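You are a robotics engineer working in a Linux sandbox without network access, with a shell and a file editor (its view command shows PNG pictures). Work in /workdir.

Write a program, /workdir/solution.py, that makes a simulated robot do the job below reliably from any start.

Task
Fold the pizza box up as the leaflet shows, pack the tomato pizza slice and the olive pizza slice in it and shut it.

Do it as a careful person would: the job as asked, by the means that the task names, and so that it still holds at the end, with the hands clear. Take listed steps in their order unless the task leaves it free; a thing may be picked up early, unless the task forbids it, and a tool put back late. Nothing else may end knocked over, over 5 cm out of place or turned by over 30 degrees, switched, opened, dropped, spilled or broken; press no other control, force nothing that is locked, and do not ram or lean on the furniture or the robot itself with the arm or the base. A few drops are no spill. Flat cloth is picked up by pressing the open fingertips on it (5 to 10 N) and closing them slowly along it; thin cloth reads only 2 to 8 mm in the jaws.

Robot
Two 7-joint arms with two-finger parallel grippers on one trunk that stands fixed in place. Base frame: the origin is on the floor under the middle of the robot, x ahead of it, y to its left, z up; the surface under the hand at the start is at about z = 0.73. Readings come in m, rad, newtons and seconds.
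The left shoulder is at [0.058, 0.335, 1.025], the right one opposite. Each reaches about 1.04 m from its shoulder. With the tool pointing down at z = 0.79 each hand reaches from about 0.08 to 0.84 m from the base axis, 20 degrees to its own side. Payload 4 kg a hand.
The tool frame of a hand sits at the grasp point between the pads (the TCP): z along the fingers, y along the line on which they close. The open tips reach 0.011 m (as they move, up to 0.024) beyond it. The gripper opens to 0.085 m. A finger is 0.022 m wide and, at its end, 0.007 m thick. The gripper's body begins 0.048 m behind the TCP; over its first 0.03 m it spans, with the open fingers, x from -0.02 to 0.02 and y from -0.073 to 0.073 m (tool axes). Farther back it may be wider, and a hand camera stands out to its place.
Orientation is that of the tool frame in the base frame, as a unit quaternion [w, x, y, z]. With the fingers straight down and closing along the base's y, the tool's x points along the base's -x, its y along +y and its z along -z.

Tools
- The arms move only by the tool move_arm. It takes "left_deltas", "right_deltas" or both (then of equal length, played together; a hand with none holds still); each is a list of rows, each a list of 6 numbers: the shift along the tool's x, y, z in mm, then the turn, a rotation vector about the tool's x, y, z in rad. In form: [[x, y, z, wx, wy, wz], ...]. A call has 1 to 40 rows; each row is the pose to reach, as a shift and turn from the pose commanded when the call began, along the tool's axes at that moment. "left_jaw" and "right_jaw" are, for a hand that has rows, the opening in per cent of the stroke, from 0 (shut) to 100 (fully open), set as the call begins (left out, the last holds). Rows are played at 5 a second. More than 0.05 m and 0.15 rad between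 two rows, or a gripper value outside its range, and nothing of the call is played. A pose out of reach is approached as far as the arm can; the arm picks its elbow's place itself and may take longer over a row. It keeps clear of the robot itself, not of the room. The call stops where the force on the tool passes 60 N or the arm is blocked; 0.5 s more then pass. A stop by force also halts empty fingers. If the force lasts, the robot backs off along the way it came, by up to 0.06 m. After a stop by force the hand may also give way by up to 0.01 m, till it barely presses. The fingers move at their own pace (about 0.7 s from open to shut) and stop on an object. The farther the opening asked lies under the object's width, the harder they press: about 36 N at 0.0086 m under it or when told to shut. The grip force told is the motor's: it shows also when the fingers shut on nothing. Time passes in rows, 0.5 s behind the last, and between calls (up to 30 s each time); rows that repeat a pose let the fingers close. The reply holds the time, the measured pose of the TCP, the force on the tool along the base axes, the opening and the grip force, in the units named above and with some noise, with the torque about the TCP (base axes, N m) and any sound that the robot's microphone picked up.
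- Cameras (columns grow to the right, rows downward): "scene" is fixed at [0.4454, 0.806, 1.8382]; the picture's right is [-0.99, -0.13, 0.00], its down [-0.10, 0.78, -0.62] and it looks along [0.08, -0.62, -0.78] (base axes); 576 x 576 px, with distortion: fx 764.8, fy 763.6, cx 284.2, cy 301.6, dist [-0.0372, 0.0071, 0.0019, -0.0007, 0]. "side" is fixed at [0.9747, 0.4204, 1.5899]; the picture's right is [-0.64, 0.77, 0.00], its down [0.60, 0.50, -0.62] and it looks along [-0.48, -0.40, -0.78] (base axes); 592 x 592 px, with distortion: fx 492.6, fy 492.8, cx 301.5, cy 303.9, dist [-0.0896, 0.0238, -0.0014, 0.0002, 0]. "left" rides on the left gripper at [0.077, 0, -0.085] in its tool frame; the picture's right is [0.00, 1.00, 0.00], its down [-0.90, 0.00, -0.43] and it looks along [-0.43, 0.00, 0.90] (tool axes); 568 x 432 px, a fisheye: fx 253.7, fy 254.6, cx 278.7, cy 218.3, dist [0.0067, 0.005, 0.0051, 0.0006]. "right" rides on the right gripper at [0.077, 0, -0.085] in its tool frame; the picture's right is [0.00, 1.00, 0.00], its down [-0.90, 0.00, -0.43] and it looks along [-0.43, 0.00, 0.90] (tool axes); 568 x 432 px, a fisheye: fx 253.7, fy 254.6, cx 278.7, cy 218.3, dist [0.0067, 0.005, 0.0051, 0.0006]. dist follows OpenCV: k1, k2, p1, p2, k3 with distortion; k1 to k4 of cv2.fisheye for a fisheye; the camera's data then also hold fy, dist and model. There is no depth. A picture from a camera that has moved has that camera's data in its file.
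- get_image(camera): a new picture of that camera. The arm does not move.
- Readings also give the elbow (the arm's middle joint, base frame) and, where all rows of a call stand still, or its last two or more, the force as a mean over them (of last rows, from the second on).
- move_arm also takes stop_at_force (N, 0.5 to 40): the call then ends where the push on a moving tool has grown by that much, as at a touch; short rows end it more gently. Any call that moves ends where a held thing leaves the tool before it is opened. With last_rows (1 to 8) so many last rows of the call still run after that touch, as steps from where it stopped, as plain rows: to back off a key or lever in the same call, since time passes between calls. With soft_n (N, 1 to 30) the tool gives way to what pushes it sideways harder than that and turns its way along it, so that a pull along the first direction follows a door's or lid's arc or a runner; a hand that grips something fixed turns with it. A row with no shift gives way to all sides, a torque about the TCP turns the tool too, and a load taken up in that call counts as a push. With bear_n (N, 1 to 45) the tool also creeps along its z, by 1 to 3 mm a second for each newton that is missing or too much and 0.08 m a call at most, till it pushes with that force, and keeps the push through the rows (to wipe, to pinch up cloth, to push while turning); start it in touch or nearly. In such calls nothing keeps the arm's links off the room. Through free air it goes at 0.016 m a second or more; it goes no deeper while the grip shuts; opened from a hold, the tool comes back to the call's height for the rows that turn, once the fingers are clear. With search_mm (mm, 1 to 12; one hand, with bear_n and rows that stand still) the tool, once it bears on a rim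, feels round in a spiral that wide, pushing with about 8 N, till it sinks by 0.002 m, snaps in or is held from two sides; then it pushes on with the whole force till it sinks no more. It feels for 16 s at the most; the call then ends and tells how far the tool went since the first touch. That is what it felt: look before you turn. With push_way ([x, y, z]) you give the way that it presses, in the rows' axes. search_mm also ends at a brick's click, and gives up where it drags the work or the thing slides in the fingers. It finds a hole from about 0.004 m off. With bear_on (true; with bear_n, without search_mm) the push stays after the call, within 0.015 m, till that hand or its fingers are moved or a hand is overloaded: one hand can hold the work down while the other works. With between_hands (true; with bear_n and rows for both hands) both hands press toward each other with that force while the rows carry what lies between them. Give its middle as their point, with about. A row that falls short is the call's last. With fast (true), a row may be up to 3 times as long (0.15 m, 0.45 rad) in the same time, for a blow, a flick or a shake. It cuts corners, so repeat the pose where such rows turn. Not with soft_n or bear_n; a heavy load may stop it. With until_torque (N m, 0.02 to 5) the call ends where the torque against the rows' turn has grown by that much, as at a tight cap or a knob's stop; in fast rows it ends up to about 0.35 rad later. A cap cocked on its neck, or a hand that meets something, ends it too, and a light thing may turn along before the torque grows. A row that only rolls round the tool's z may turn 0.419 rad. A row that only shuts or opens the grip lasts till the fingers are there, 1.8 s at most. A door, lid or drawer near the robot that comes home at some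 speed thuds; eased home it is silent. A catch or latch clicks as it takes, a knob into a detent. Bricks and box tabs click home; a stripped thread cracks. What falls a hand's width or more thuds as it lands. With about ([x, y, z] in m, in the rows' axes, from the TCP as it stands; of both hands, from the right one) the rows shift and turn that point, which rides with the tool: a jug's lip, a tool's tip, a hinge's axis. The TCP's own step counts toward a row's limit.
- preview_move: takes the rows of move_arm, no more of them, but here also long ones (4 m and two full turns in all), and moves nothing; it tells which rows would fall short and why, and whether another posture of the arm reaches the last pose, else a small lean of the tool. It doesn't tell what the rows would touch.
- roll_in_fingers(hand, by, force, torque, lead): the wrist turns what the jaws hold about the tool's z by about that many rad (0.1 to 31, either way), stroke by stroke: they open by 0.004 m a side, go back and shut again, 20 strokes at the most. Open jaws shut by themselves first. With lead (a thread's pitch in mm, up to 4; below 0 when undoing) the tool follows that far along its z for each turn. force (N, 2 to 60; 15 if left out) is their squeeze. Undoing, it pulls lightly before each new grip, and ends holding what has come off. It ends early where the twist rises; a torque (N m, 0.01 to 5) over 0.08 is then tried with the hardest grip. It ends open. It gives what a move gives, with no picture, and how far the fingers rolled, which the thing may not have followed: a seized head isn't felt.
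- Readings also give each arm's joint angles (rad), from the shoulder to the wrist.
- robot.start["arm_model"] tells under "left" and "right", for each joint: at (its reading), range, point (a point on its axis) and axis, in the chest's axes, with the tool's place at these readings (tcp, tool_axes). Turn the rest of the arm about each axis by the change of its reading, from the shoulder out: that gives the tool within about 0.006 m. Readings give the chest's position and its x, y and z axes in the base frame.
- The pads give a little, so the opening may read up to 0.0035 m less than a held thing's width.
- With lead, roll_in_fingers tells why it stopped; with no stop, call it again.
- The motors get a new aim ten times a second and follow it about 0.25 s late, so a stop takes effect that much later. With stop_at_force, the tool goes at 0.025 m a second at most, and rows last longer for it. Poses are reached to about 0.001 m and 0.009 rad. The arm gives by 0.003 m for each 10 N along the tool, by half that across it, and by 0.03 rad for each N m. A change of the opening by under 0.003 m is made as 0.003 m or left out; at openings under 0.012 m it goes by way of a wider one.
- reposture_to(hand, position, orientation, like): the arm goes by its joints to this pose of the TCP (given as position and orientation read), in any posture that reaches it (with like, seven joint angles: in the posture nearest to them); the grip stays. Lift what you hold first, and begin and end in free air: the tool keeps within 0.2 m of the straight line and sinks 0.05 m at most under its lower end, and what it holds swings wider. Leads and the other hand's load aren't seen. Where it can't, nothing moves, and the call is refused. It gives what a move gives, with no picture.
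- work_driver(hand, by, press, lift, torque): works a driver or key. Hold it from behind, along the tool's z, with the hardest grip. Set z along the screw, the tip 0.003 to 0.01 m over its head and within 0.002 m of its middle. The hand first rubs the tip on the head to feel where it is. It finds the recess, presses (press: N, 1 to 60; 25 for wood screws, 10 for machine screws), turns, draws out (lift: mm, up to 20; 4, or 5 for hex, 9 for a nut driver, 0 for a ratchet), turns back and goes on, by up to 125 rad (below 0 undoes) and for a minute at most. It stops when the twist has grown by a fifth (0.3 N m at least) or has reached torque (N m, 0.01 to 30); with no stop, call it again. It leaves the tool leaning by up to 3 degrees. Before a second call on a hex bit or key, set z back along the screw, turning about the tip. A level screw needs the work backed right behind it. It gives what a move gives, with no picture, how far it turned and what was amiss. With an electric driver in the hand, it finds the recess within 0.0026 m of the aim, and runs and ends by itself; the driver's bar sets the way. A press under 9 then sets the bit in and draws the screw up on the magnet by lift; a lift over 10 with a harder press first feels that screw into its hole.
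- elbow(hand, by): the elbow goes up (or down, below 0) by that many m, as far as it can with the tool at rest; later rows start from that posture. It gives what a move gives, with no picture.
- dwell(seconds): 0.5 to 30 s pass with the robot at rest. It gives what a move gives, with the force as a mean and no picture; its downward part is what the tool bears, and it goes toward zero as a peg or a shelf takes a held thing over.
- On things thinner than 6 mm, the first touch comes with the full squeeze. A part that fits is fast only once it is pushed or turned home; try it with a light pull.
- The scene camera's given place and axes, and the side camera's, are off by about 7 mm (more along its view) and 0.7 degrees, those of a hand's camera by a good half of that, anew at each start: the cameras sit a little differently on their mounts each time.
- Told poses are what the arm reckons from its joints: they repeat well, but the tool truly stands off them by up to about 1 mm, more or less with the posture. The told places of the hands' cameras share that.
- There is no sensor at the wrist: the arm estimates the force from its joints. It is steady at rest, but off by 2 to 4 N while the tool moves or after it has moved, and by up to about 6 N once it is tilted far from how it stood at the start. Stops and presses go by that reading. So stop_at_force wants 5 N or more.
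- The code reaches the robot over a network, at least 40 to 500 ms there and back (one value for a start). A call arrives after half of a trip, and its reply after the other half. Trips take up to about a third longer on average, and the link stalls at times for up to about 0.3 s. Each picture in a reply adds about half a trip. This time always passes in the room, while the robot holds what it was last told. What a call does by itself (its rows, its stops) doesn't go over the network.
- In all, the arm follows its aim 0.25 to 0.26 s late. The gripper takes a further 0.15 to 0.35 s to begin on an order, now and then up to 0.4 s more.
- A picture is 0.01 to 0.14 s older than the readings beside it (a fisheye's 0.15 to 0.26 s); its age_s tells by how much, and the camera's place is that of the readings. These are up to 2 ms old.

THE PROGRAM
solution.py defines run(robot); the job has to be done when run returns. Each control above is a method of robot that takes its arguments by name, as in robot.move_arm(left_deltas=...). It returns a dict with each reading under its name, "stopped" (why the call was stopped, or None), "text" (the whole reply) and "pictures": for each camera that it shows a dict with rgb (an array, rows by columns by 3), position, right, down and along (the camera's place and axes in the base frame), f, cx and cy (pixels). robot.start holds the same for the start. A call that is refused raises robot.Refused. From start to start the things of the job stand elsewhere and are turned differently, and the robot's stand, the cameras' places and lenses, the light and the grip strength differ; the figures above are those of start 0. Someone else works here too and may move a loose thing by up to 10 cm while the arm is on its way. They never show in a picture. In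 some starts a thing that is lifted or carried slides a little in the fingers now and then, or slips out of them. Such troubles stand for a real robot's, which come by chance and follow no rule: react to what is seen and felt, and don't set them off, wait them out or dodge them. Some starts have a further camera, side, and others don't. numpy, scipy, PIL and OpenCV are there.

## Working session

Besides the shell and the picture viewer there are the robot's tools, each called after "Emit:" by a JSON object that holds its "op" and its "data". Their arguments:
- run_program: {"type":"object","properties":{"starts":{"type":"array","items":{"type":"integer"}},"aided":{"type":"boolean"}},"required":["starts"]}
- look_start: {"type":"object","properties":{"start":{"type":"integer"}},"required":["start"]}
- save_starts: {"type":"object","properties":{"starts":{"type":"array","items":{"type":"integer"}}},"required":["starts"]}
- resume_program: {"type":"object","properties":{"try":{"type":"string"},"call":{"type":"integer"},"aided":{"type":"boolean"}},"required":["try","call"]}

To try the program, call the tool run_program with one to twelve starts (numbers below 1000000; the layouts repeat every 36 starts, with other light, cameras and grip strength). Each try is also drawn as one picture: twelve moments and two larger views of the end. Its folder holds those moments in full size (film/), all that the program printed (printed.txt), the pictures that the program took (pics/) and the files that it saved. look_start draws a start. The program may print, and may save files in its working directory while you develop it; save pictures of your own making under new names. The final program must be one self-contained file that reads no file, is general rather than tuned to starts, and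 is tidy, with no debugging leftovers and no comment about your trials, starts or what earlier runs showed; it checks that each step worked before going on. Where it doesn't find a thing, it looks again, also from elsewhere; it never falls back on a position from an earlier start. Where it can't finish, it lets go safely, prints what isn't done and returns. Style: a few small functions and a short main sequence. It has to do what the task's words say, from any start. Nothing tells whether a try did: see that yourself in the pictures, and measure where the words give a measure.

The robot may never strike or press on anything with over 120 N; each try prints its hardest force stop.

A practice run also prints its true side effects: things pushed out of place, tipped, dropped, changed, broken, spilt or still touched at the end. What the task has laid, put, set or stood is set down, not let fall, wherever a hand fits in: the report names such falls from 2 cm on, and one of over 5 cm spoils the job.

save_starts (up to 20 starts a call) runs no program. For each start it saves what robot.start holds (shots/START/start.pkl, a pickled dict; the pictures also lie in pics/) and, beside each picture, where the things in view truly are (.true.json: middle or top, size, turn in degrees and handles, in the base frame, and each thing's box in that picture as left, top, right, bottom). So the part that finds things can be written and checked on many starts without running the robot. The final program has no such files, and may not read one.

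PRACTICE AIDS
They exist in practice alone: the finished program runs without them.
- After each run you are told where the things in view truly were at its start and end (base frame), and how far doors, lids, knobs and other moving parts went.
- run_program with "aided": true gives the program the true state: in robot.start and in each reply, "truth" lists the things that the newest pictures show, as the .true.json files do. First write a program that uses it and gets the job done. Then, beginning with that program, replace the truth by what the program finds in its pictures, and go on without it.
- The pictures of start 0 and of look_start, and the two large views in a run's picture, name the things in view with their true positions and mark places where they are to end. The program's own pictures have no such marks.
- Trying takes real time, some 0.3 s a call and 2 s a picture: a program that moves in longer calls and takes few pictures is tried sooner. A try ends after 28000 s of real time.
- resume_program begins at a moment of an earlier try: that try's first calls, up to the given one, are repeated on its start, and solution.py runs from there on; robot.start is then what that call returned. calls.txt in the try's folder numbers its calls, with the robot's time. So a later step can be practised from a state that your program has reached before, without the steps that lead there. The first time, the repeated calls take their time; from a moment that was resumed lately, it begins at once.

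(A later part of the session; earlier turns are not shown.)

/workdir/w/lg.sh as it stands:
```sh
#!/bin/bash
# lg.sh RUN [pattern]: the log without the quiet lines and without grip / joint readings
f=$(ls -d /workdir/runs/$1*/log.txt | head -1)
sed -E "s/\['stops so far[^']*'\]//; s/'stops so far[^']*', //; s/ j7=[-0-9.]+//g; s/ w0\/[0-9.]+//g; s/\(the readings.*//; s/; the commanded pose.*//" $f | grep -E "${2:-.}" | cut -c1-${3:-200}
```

```bash
cd /workdir; w/lg.sh 049_start39 | sed -n '/STEP laying/,/STEP the far back/p' | cut -c1-150 | grep -v 'look\.'; w/lg.sh 049_start39 '^[^ ]' | sed -n '/STEP the back wall/,/STEP shutting/p' | cut -c1-170;  w/lg.sh 049_start63 '^[^ ]' | sed -n '/STEP laying/,/STEP the far back/p;/STEP the back wall/,/STEP shutting/p' | cut -c1-170
```

```text
#STEP laying out the blank call 9 t25
 10 t29 drag.travel l F[1, 0, 0] r F[0, 1, 0]  
 11 t30 lay_out.drag l F[0, 0, 2] r F[-2, 0, 0]  
 12 t31 lay_out.drag l F[-3, 2, 15] r F[-5, 0, 16]  
!13 t36 lay_out.drag l F[0, 7, 11] r F[4, -1, 18] box[403, -52, 731, 180, 0] ['right hand out of reach, approached as far as the arm can: row 21 (row 
laying out the blank: the right hand cannot reach
-17 see lr [402.7 -53.6 180.1] err [ 0.7 -0.9  0.1] 375 
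#STEP the near side call 17 t40
 18 t43 hold.travel l F[1, 0, 2] r F[0, 1, 0]  
 20 t44 fold_side.hold r F[0, 2, 2]  
 21 t46 hold.bear r F[-1, -2, 29]  
 22 t48 seat.go l F[0, 0, 0]  
 23 t49 seat.go l F[-13, -1, 9]  
 24 t50 seat.go l F[-13, -1, 9]  
 25 t53 rise.go l F[-13, 0, 0] nside=18 box[406, -52, 731, 179, 0] 
 26 t54 seat.go l F[0, 0, 1] nside=2 
 27 t55 seat.go l F[-12, 1, 9]  
 28 t56 seat.go l F[-15, 1, 10]  
 29 t58 rise.go l F[-13, 0, 2] nside=21 
 30 t59 rise.go l F[-13, 1, 8] nside=40 
 31 t62 fold.go l F[-5, 2, 9] nside=147 nbear=-15 nfear=-15 
 32 t72 fold.wait l F[-4, 0, 6] nside=150 nbear=-28 nfear=-28 
 33 t75 fold.go l F[2, -1, -1] nside=89 nbear=-13 nfear=-13 
-37 see lr [407.  -53.3 179. ] err [ 0.7 -1.  -0.1] 412 nside 90/89 
#STEP the far side call 37 t78
 38 t85 hold.travel l F[0, 1, 1] r F[-1, 0, 0] leaflet[788, -94, 863, 281, 0] 
 40 t87 fold_side.hold l F[1, 0, 2]  
 41 t88 hold.bear l F[-3, 6, 31]  
 42 t90 seat.go r F[-2, -1, 0]  
 43 t91 seat.go r F[12, -1, 0]  
 44 t92 seat.go r F[1, -2, 3]  
 45 t93 seat.go r F[2, -1, 4]  
 46 t96 rise.go r F[0, 1, 0]  
 47 t97 seat.go r F[0, 1, 0]  
 48 t99 seat.go r F[1, 0, 4]  
 49 t100 seat.go r F[1, 0, 3]  
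 50 t101 seat.go r F[2, -1, 4]  
 51 t103 rise.go r F[-1, -1, -1]  
 52 t105 seat.go r F[0, 0, 0]  
 53 t106 seat.go r F[1, 1, 2]  
 54 t107 seat.go r F[2, 0, 2]  
 55 t108 seat.go r F[1, 0, 2]  
 56 t110 rise.go r F[-1, -1, 0]  
 57 t112 seat.go r F[0, 1, 0]  
 58 t113 seat.go r F[2, -1, 3]  
 59 t114 seat.go r F[1, 0, 1]  
 60 t115 seat.go r F[1, 0, 2]  
 61 t118 rise.go r F[-1, -1, -2]  
 62 t119 seat.go r F[0, -2, 1]  
 63 t120 seat.go r F[0, -1, 2]  
 64 t121 seat.go r F[0, -1, 2]  
 65 t122 seat.go r F[1, 0, 2]  
 66 t125 rise.go r F[2, 2, -1]  
 67 t126 seat.go r F[0, 1, 0]  
 68 t127 seat.go r F[0, -1, 0]  
 69 t128 seat.go r F[0, -1, -1]  
 70 t129 seat.go r F[8, 1, -1]  
 71 t132 rise.go r F[11, 0, -7] box[401, -56, 731, 178, 0] 
 72 t133 seat.go r F[-2, -1, 0]  
 73 t134 seat.go r F[12, 1, 0]  
 74 t135 seat.go r F[15, 0, 0]  
 75 t137 rise.go r F[16, -1, -10]  
 76 t138 rise.go r F[22, -3, -14] box[397, -57, 731, 178, 0] 
 77 t141 fold.go r F[1, 1, 2] nside=63 nbear=-6 nfear=-6 box[401, -54, 731, 176, 0] 
 78 t152 fold.wait l F[2, 5, 29]  
 79 t155 fold.go r F[-1, 0, 0] nside=72 nbear=-10 nfear=-9 
-83 see lr [400.4 -55.7 176.4] err [ 0.4 -1.  -0. ] 366 nside 90/72 fside 0/1 
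 84 t169 hold.travel l F[1, 1, 0] r F[-1, -1, -1]  
 86 t171 fold_side.hold l F[0, 0, 2]  
 87 t172 hold.bear l F[0, 7, 30]  
 88 t174 seat.go r F[-1, -2, 2]  
 89 t175 seat.go r F[12, -2, 0] box[398, -56, 731, 176, 0] 
 90 t176 seat.go r F[14, -2, -1]  
 91 t179 rise.go r F[12, -4, 0] fside=24 
 92 t180 seat.go r F[0, 0, -1] fside=6 
 93 t181 seat.go r F[15, 0, 1] box[395, -57, 731, 175, 0] 
 94 t182 seat.go r F[16, 0, 0]  
 95 t184 rise.go r F[12, -2, 4] fside=30 
 96 t185 rise.go r F[5, -2, 3] fside=55 
 97 t188 fold.go r F[5, -2, 10] fside=147 fbear=-16 ffear=-16 
 98 t199 fold.wait l F[-5, 2, 29] fside=150 fbear=-29 ffear=-29 
 99 t202 fold.go r F[0, 0, 0] fside=89 fbear=-13 ffear=-13 
-103 see lr [396.  -58.3 174.2] err [ 1.4 -1.3 -0. ] 303 nside 90/72 fside 90/89 
#STEP the far back ear call 103 t210
#STEP the back wall call 189 t383
-198 see lr [390.7 -10.  179.4] err [ 1.7 -0.9  0. ] 530 
-217 see lr [391.8 -11.1 179.3] err [ 1.8 -0.4 -0.1] 522 flap 81/83 
-230 see lr [391.   -8.8 179.3] err [ 1.   1.2 -0.1] 459 flap 23/38 
#STEP the near wing call 230 t469
-248 see lr [395.5  -9.  178.7] err [ 1.5  0.8 -0.1] 474 nwing 96/94 
#STEP the far wing call 248 t509
-257 see lr [342.2  -9.  179.4] err [ 2.  -0.2 -0.3] 502 
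*282 see lr [341.9 -10.6 178.9] err [ 2.7  0.3 -0.1] 530 fwing 95/94 
#STEP the flap call 282 t574
-296 see lr [341.3 -11.  178.9] err [ 2.   0.4 -0.2] 566 flap 94/97 
#STEP packing the slices call 296 t610
-  slices []
-  slices [([435.0, 373.0, 14.0], 1.41), ([458.0, 289.0, 18.0], 1.24)]
-  slices [([435.0, 373.0, 14.0], 1.45), ([458.0, 289.0, 19.0], 1.29)]
!308 t626 pack.pick l F[0, -1, 8] w61/2.1  ["stopped in row 9 (left hand): the force on the tool changed by as much as was asked
-  slices [([340.0, -63.0, 0.0], 1.52)]
-  slices [([458.0, 289.0, 18.0], 1.25)]
-  slices [([458.0, 289.0, 19.0], 1.23)]
!327 t657 pack.pick l F[0, 0, 7] w67/4.7  ["stopped in row 9 (left hand): the force on the tool changed by as much as was asked
-  slices [([340.0, -63.0, -1.0], 1.52), ([343.0, 11.0, -1.0], 1.2)]
#STEP shutting the lid call 337 t675
#STEP laying out the blank call 9 t23
-17 see lr [ 529.8 -323.1   38.1] err [-0.8 -1.5 -0.1] 294 
-25 see lr [ 577.1 -278.4   71.8] err [-0.9 -2.  -0.2] 239 
-33 see lr [ 576.6 -239.   103.5] err [-0.4 -1.8  0.1] 252 
-41 see lr [ 541.9 -211.6  136.6] err [-1.  -2.  -0.1] 313 
-49 see lr [454.6 -85.3 177.3] err [-0.6 -1.7  0.1] 290 
#STEP the near side call 49 t88
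-71 see lr [457.6 -84.8 176.6] err [-1.1 -1.5 -0.1] 401 nside 89/88 
#STEP the far side call 71 t133
-89 see lr [455.8 -85.8 175.6] err [-1.2 -1.6 -0.1] 392 fside 88/89 
#STEP the far back ear call 89 t181
#STEP the back wall call 201 t422
-210 see lr [440.4 -12.  180. ] err [-0.4 -1.2 -0.2] 521 
-229 see lr [442.1 -13.6 179.9] err [ 0.1 -1.3 -0.1] 553 flap 81/82 
-242 see lr [442.2 -13.  180. ] err [ 0.2 -1.1 -0. ] 556 flap 38/38 
#STEP the near wing call 242 t514
-260 see lr [446.9 -13.1 179.4] err [-0.1 -1.1  0. ] 562 nwing 93/92 
#STEP the far wing call 260 t557
-269 see lr [391.9 -11.5 180. ] err [ 0.7 -1.  -0.3] 556 
-287 see lr [393.4 -13.1 179.8] err [ 0.4 -0.9 -0.1] 566 fwing 96/94 
#STEP the flap call 287 t613
-301 see lr [395.2 -15.3 179.5] err [ 1.2 -1.3 -0.5] 608 flap 99/99 
#STEP packing the slices call 301 t651
-  slices [([410.0, 228.0, 6.0], 1.45)]
-  slices [([410.0, 228.0, -1.0], 1.36), ([425.0, 316.0, 4.0], 1.15)]
-  slices [([410.0, 228.0, -1.0], 1.4), ([409.0, 314.0, 3.0], 1.17)]
!313 t669 pack.pick l F[0, -2, 0] w70/0.1  ["stopped in row 9 (left hand): the force on the tool changed by as much as was asked
-  slices [([392.0, -68.0, -2.0], 1.43)]
-  slices [([427.0, 316.0, 4.0], 1.15)]
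-  slices [([414.0, 315.0, 3.0], 1.17)]
!332 t701 pack.pick l F[-3, -2, 13] w64/5.9  ["stopped in row 9 (left hand): the force on the tool changed by as much as was asked
!333 t702 pack.pick l F[0, -1, -3] w71/0.0  ['stopped in row 1 (left hand): the held thing left the tool
-  slices [([394.0, -68.0, -1.0], 1.43), ([393.0, 6.0, -1.0], 1.17)]
#STEP shutting the lid call 343 t722
```

View /workdir/runs/049_start63/film.png

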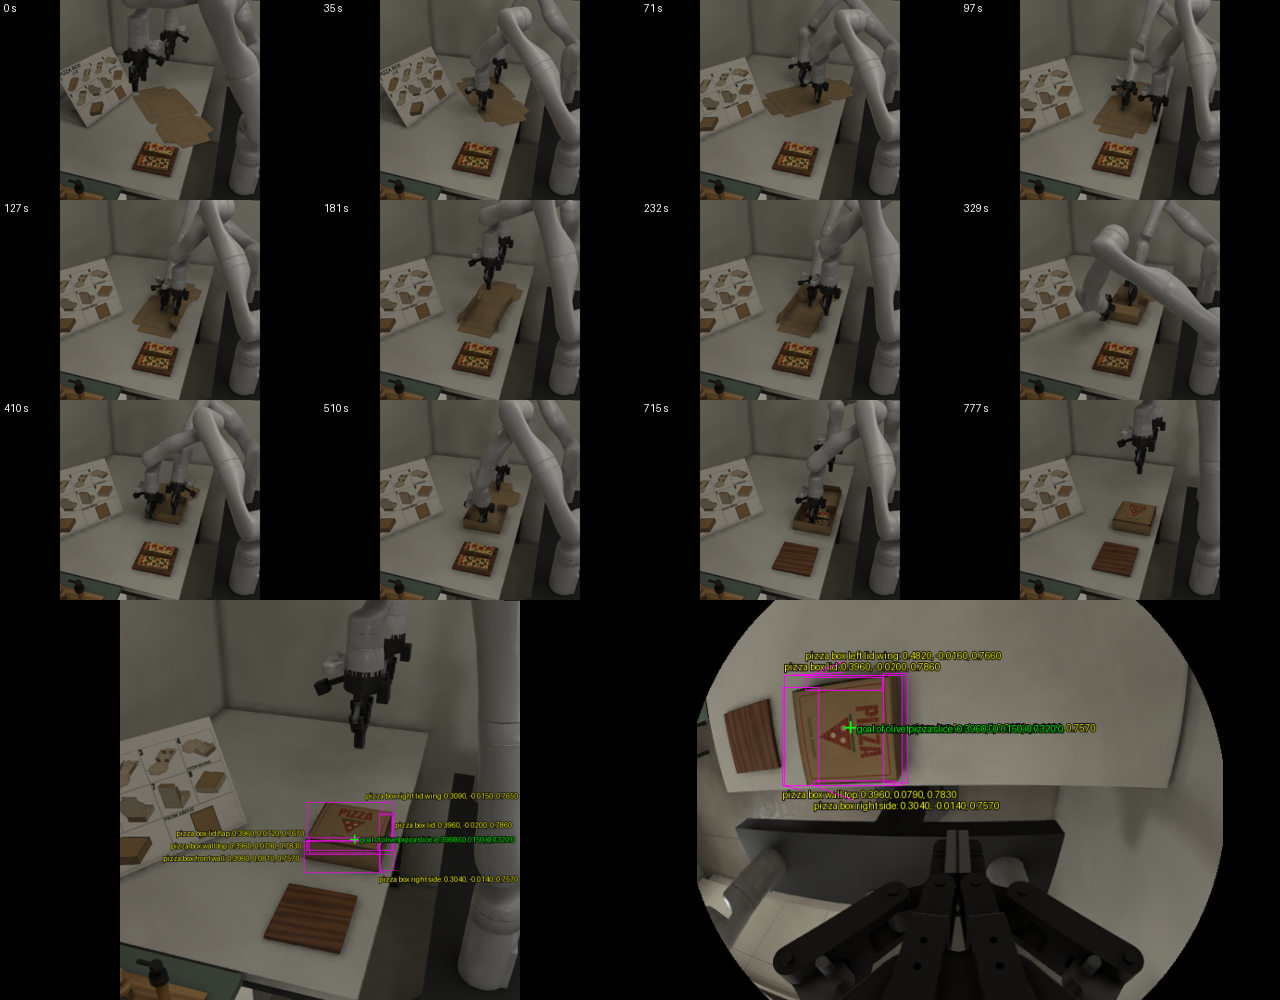

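```bash
cd /workdir; wc -l p/*.py w/*.py; cat p/a_geo.py p/d_arm.py
```

```text
   116 p/a_geo.py
   187 p/b_vis.py
    56 p/c_vis.py
   128 p/d_arm.py
   105 p/e_job.py
   427 p/f_steps.py
    10 w/chk.py
   191 w/core.py
    15 w/cstat.py
    88 w/dbg.py
    78 w/dry.py
    20 w/e1.py
    29 w/e2.py
    39 w/e3.py
     8 w/e4.py
    17 w/e5.py
    39 w/e6.py
    26 w/e7.py
    29 w/e8.py
     4 w/ed.py
    20 w/ev.py
    52 w/kin.py
    30 w/lay.py
     7 w/leaf.py
    25 w/lib.py
    11 w/mk.py
    11 w/mont.py
     8 w/off.py
    15 w/ov.py
    13 w/q.py
    31 w/rp.py
    92 w/st.py
    12 w/summ.py
     8 w/t1.py
    26 w/tv.py
    18 w/tv2.py
    18 w/tv3.py
    11 w/tv4.py
    16 w/tv5.py
    14 w/tv6.py
    14 w/tv7.py
  2064 total
"""Fold a pizza box, pack two slices in it and shut it.

Lengths are in mm, angles in degrees, poses are 4 x 4 matrices. The box frame has its origin on
the table under the middle of the base, Y toward the lid and Z up. The box is folded with its
lid to the robot's right, so that X points at the robot.
"""
import re
from collections import namedtuple
from functools import partial

import cv2
import numpy as np
from scipy.optimize import least_squares
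from scipy.spatial.transform import Rotation

TABLE, BENCH_END = 730.0, 450
HANDS = ("left", "right")
X, Y, Z = np.eye(3)


class Trouble(Exception):
    """A step cannot go on as planned."""


# ---------------------------------------------------------------- geometry

def sin(degrees):
    return np.sin(np.radians(degrees))


def cos(degrees):
    return np.cos(np.radians(degrees))


def wrap(degrees, lowest=-180, period=360):
    return (degrees - lowest) % period + lowest


def shift(offset):
    pose = np.eye(4)
    pose[:3, 3] = offset
    return pose


def turn(degrees):
    """The pose turned by a rotation vector."""
    pose = np.eye(4)
    pose[:3, :3] = cv2.Rodrigues(np.radians(degrees, dtype=float))[0]
    return pose


def turn_of(pose):
    return np.degrees(Rotation.from_matrix(pose[:3, :3]).as_rotvec())


def apply(pose, points):
    return np.asarray(points) @ pose[:3, :3].T + pose[:3, 3]


def on_table(x, y, yaw):
    return shift((x, y, TABLE)) @ turn(yaw * Z)


def finger(tip, camera=180, lean=0, gap=0):
    """The tool's pose with its finger ends at `tip`, its camera toward the azimuth `camera`,
    the hand leaning toward +Y by `lean` and the jaws open by `gap`."""
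    overhang = np.sqrt(57.15 ** 2 - (gap / 2 - 5.4) ** 2) - 32.4
    return shift(tip) @ turn(-lean * X) @ turn(camera * Z) @ turn(180 * X) @ shift(-overhang * Z)


# ---------------------------------------------------------------- the blank

Panel = namedtuple("Panel", "parent hinge outward outline")
BACK_HINGE, WALL, LID = 94.7, 52.0, 181.5


def strip(parent, y0, half0, y1, half1):
    """A panel that lies across the blank's middle line, hinged at y0."""
    outline = [(-half0, y0), (half0, y0), (half1, y1), (-half1, y1)]
    return Panel(parent, y0 * Y, np.sign(y1 - y0) * Y, np.array(outline, float))


def blank():
    panels = {"base": strip(None, -94.6, 91, BACK_HINGE, 91),
              "front wall": strip("base", -94.6, 90, -146.8, 90),
              "wall top": strip("front wall", -146.8, 89, -151.4, 89),
              "inner wall": strip("wall top", -151.4, 88, -201.5, 85),
              "back wall": strip("base", BACK_HINGE, 90, BACK_HINGE + WALL, 90),
              "lid": strip("back wall", BACK_HINGE + WALL, 87.3, 328.2, 87.3),
              "flap": strip("lid", 328.2, 82, 372.4, 71)}
    side = np.array([(91, -92.2), (142, -92.2), (142, 92.2), (91, 92.2)])
    ear = np.array([(92, 92.2), (140.7, 92.2), (140.7, 129), (131, 149.6), (92, 149.6)])
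    wing = np.array([(87.3, 151), (103, 159), (115, 171), (124, 186), (131, 203), (131, 305.5), (87.3, 324)])
    for name, s in (("near", 1), ("far", -1)):
        panels[f"{name} side"] = Panel("base", 91 * s * X, s * X, side * (s, 1))
        panels[f"{name} wing"] = Panel("lid", 87.3 * s * X, s * X, wing * (s, 1))
        for end, t in (("back", 1), ("front", -1)):
            panels[f"{name} {end} ear"] = Panel(f"{name} side", 92.2 * t * Y, t * Y, ear * (s, t) - (0, 1))
    return panels


PANELS = blank()


def folded(frame, angles):
    """The corners of every panel in the base frame, with the hinges at these angles."""
    poses, corners = {None: frame @ shift(0.75 * Z)}, []
    for name, panel in PANELS.items():
        poses[name] = poses[panel.parent]
        if angles.get(name):
            fold = turn(angles[name] * np.cross(panel.outward, Z))
            poses[name] = poses[name] @ shift(panel.hinge) @ fold @ shift(-panel.hinge)
        corners.append(panel.outline @ poses[name][:3, :2].T + poses[name][:3, 3])
    return corners


# ---------------------------------------------------------------- moving

LOWEST_AZIMUTH = {"left": 150, "right": -150}  # each wrist turns once round from here
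SHOULDERS = {"left": np.array([58, 335, 1025]), "right": np.array([58, -335, 1025])}
REACH, HAND = 705, 330  # from the shoulder to the wrist, and on to the tips
ELBOW_UP = [0.3, 0.3, 0.0, 1.55, 0.0, 1.35, -0.3]


def lean_and_azimuth(hand, pose):
    """How a hand leans from the vertical, as a rotation vector, and where its camera points."""
    axis = np.cross(-Z, pose[:3, 2])
    lean = axis / (np.linalg.norm(axis) + 1e-12) * np.degrees(np.arctan2(np.linalg.norm(axis), -pose[2, 2]))
    x, y = (turn(-lean) @ pose)[:2, 0]
    return np.r_[lean, wrap(np.degrees(np.arctan2(y, x)), LOWEST_AZIMUTH[hand])]


def overhead(hand, spot, height, camera=0):
    """An upright hand at this height over a spot of the table, or as near to it as the arm reaches."""
    shoulder = SHOULDERS[hand]
    way, reach = spot - shoulder[:2], np.sqrt(REACH ** 2 - (TABLE + height + HAND - shoulder[2]) ** 2)
    return finger((*shoulder[:2] + way * min(1, reach / np.linalg.norm(way)), TABLE + height), camera)


class Arms:
    """Leads the hands along paths of poses in the base frame."""

    def __init__(self, robot):
        self.robot, self.reading, self.clicks = robot, robot.start, 0
        self.aim = {hand: self.felt(hand) for hand in HANDS}

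    def felt(self, hand):
        pose = shift(1000 * np.array(self.reading[f"{hand}_position"]))
        pose[:3, :3] = Rotation.from_quat(np.roll(self.reading[f"{hand}_orientation"], -1)).as_matrix()
        return pose

    def gap(self, hand):
        return 1000 * self.reading[f"{hand}_gripper_width"]

    def rows(self, paths, speed, spin):
        rows, last = [], self.aim
        for poses in zip(*(np.reshape(path, (-1, 4, 4)) for path in paths.values())):
            steps = {hand: np.linalg.inv(last[hand]) @ pose for hand, pose in zip(paths, poses)}
            seconds = max(max(np.linalg.norm(step[:3, 3]) / speed, np.linalg.norm(turn_of(step)) / spin)
                          for step in steps.values())
            count = max(1, int(np.ceil(5 * seconds)))
            rows += [{hand: last[hand] @ shift(step[:3, 3] * k / count) @ turn(turn_of(step) * k / count)
                      for hand, step in steps.items()} for k in range(1, count + 1)]
            last = rows[-1]
        return rows

    def play(self, rows, gap, options):
        for hand in rows[0]:
            steps = [np.linalg.inv(self.aim[hand]) @ row[hand] for row in rows]
            options[f"{hand}_deltas"] = [[*step[:3, 3], *np.radians(turn_of(step))] for step in steps]
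            if gap is not None:
                options[f"{hand}_jaw"] = gap / 0.85
        self.reading = self.robot.move_arm(**options)
        self.clicks += sum(line.count("click") for line in self.reading["text"].split("\n") if "heard" in line)
        return self.reading["stopped"]

    def move(self, paths, speed=200, spin=38, gap=None, rest=0, pushing=False, **options):
        """Follow a pose or a list of poses with each hand named in `paths`; False if stopped at a touch.

        A hand that is `pushing` may lag behind its aim. One that is free and ends off its aim
        shows that the robot's own aim has shifted, as it does in bearing down."""
        rows = self.rows(paths, speed, spin)
        rows += rows[-1:] * rest
        while rows:
            batch, rows = rows[:40], rows[40:]
            stopped = self.play(batch, gap, dict(options))
            for hand, pose in batch[-1].items():
                miss = self.felt(hand)[:3, 3] - pose[:3, 3]
                short = f"{hand} hand out of reach" in self.reading["text"] and np.linalg.norm(miss) > 4
                self.aim[hand] = self.felt(hand) if stopped or short else \
                    shift(miss * (abs(miss) > 2) * (not pushing)) @ pose
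                stopped = stopped or short and f"the {hand} hand cannot reach"
            if stopped and "left the tool" in stopped:
                row = re.search(r"row (\d+)", stopped)
                rest_of_path = batch[int(row[1]) - 1 if row else -1:] + rows
                rows = self.rows({hand: [row[hand] for row in rest_of_path] for hand in paths}, 200, 40)
            elif stopped and "stop_at_force" in options:
                return False
            elif stopped:
                raise Trouble(stopped)
        return True

    def travel(self, goals, **options):
        """Go through free air, turning each wrist the way that its joint allows."""
        for last_try in (False, True):
            paths = {}
            for hand, goal in goals.items():
                ends = [np.r_[pose[:3, 3], lean_and_azimuth(hand, pose)] for pose in (self.aim[hand], goal)]
                paths[hand] = [shift(v[:3]) @ turn(v[3:6]) @ turn(v[6] * Z) @ turn(180 * X)
                               for v in np.linspace(*ends, 4)[1:]]
            try:
                return self.move(paths, **options)
            except Trouble as trouble:
                if last_try or "cannot reach" not in str(trouble):
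                    raise

    def lift(self, hands, height=120, speed=200):
        """Raise the hands straight up, so that their fingers end about this high over the table."""
        self.move({hand: shift(max(TABLE + height + 24 - self.aim[hand][2, 3], 0) * Z) @ self.aim[hand]
                   for hand in hands}, speed)

    def grip(self, hand, gap, rest=4):
        self.move({hand: self.aim[hand]}, gap=gap, rest=rest, pushing=True)

    def let_go(self):
        for hand in HANDS:
            if self.gap(hand) > 0.8:
                self.grip(hand, min(self.gap(hand) + 20, 85))

    def wait(self, seconds):
        self.reading = self.robot.dwell(seconds=seconds)

    def bear(self, hand, newtons=30):
        """Press straight down, and keep pressing until the hand is moved."""
        self.move({hand: self.aim[hand]}, rest=4, pushing=True,
                  bear_n=newtons, bear_on=True, push_way=list(-self.aim[hand][2, :3]))

    def reposture(self, hand, pose, like):
        quaternion = np.roll(Rotation.from_matrix(pose[:3, :3]).as_quat(), 1)
        self.reading = self.robot.reposture_to(hand=hand, position=list(pose[:3, 3] / 1000),
                                               orientation=list(quaternion), like=list(like))
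        self.aim[hand] = self.felt(hand)
```

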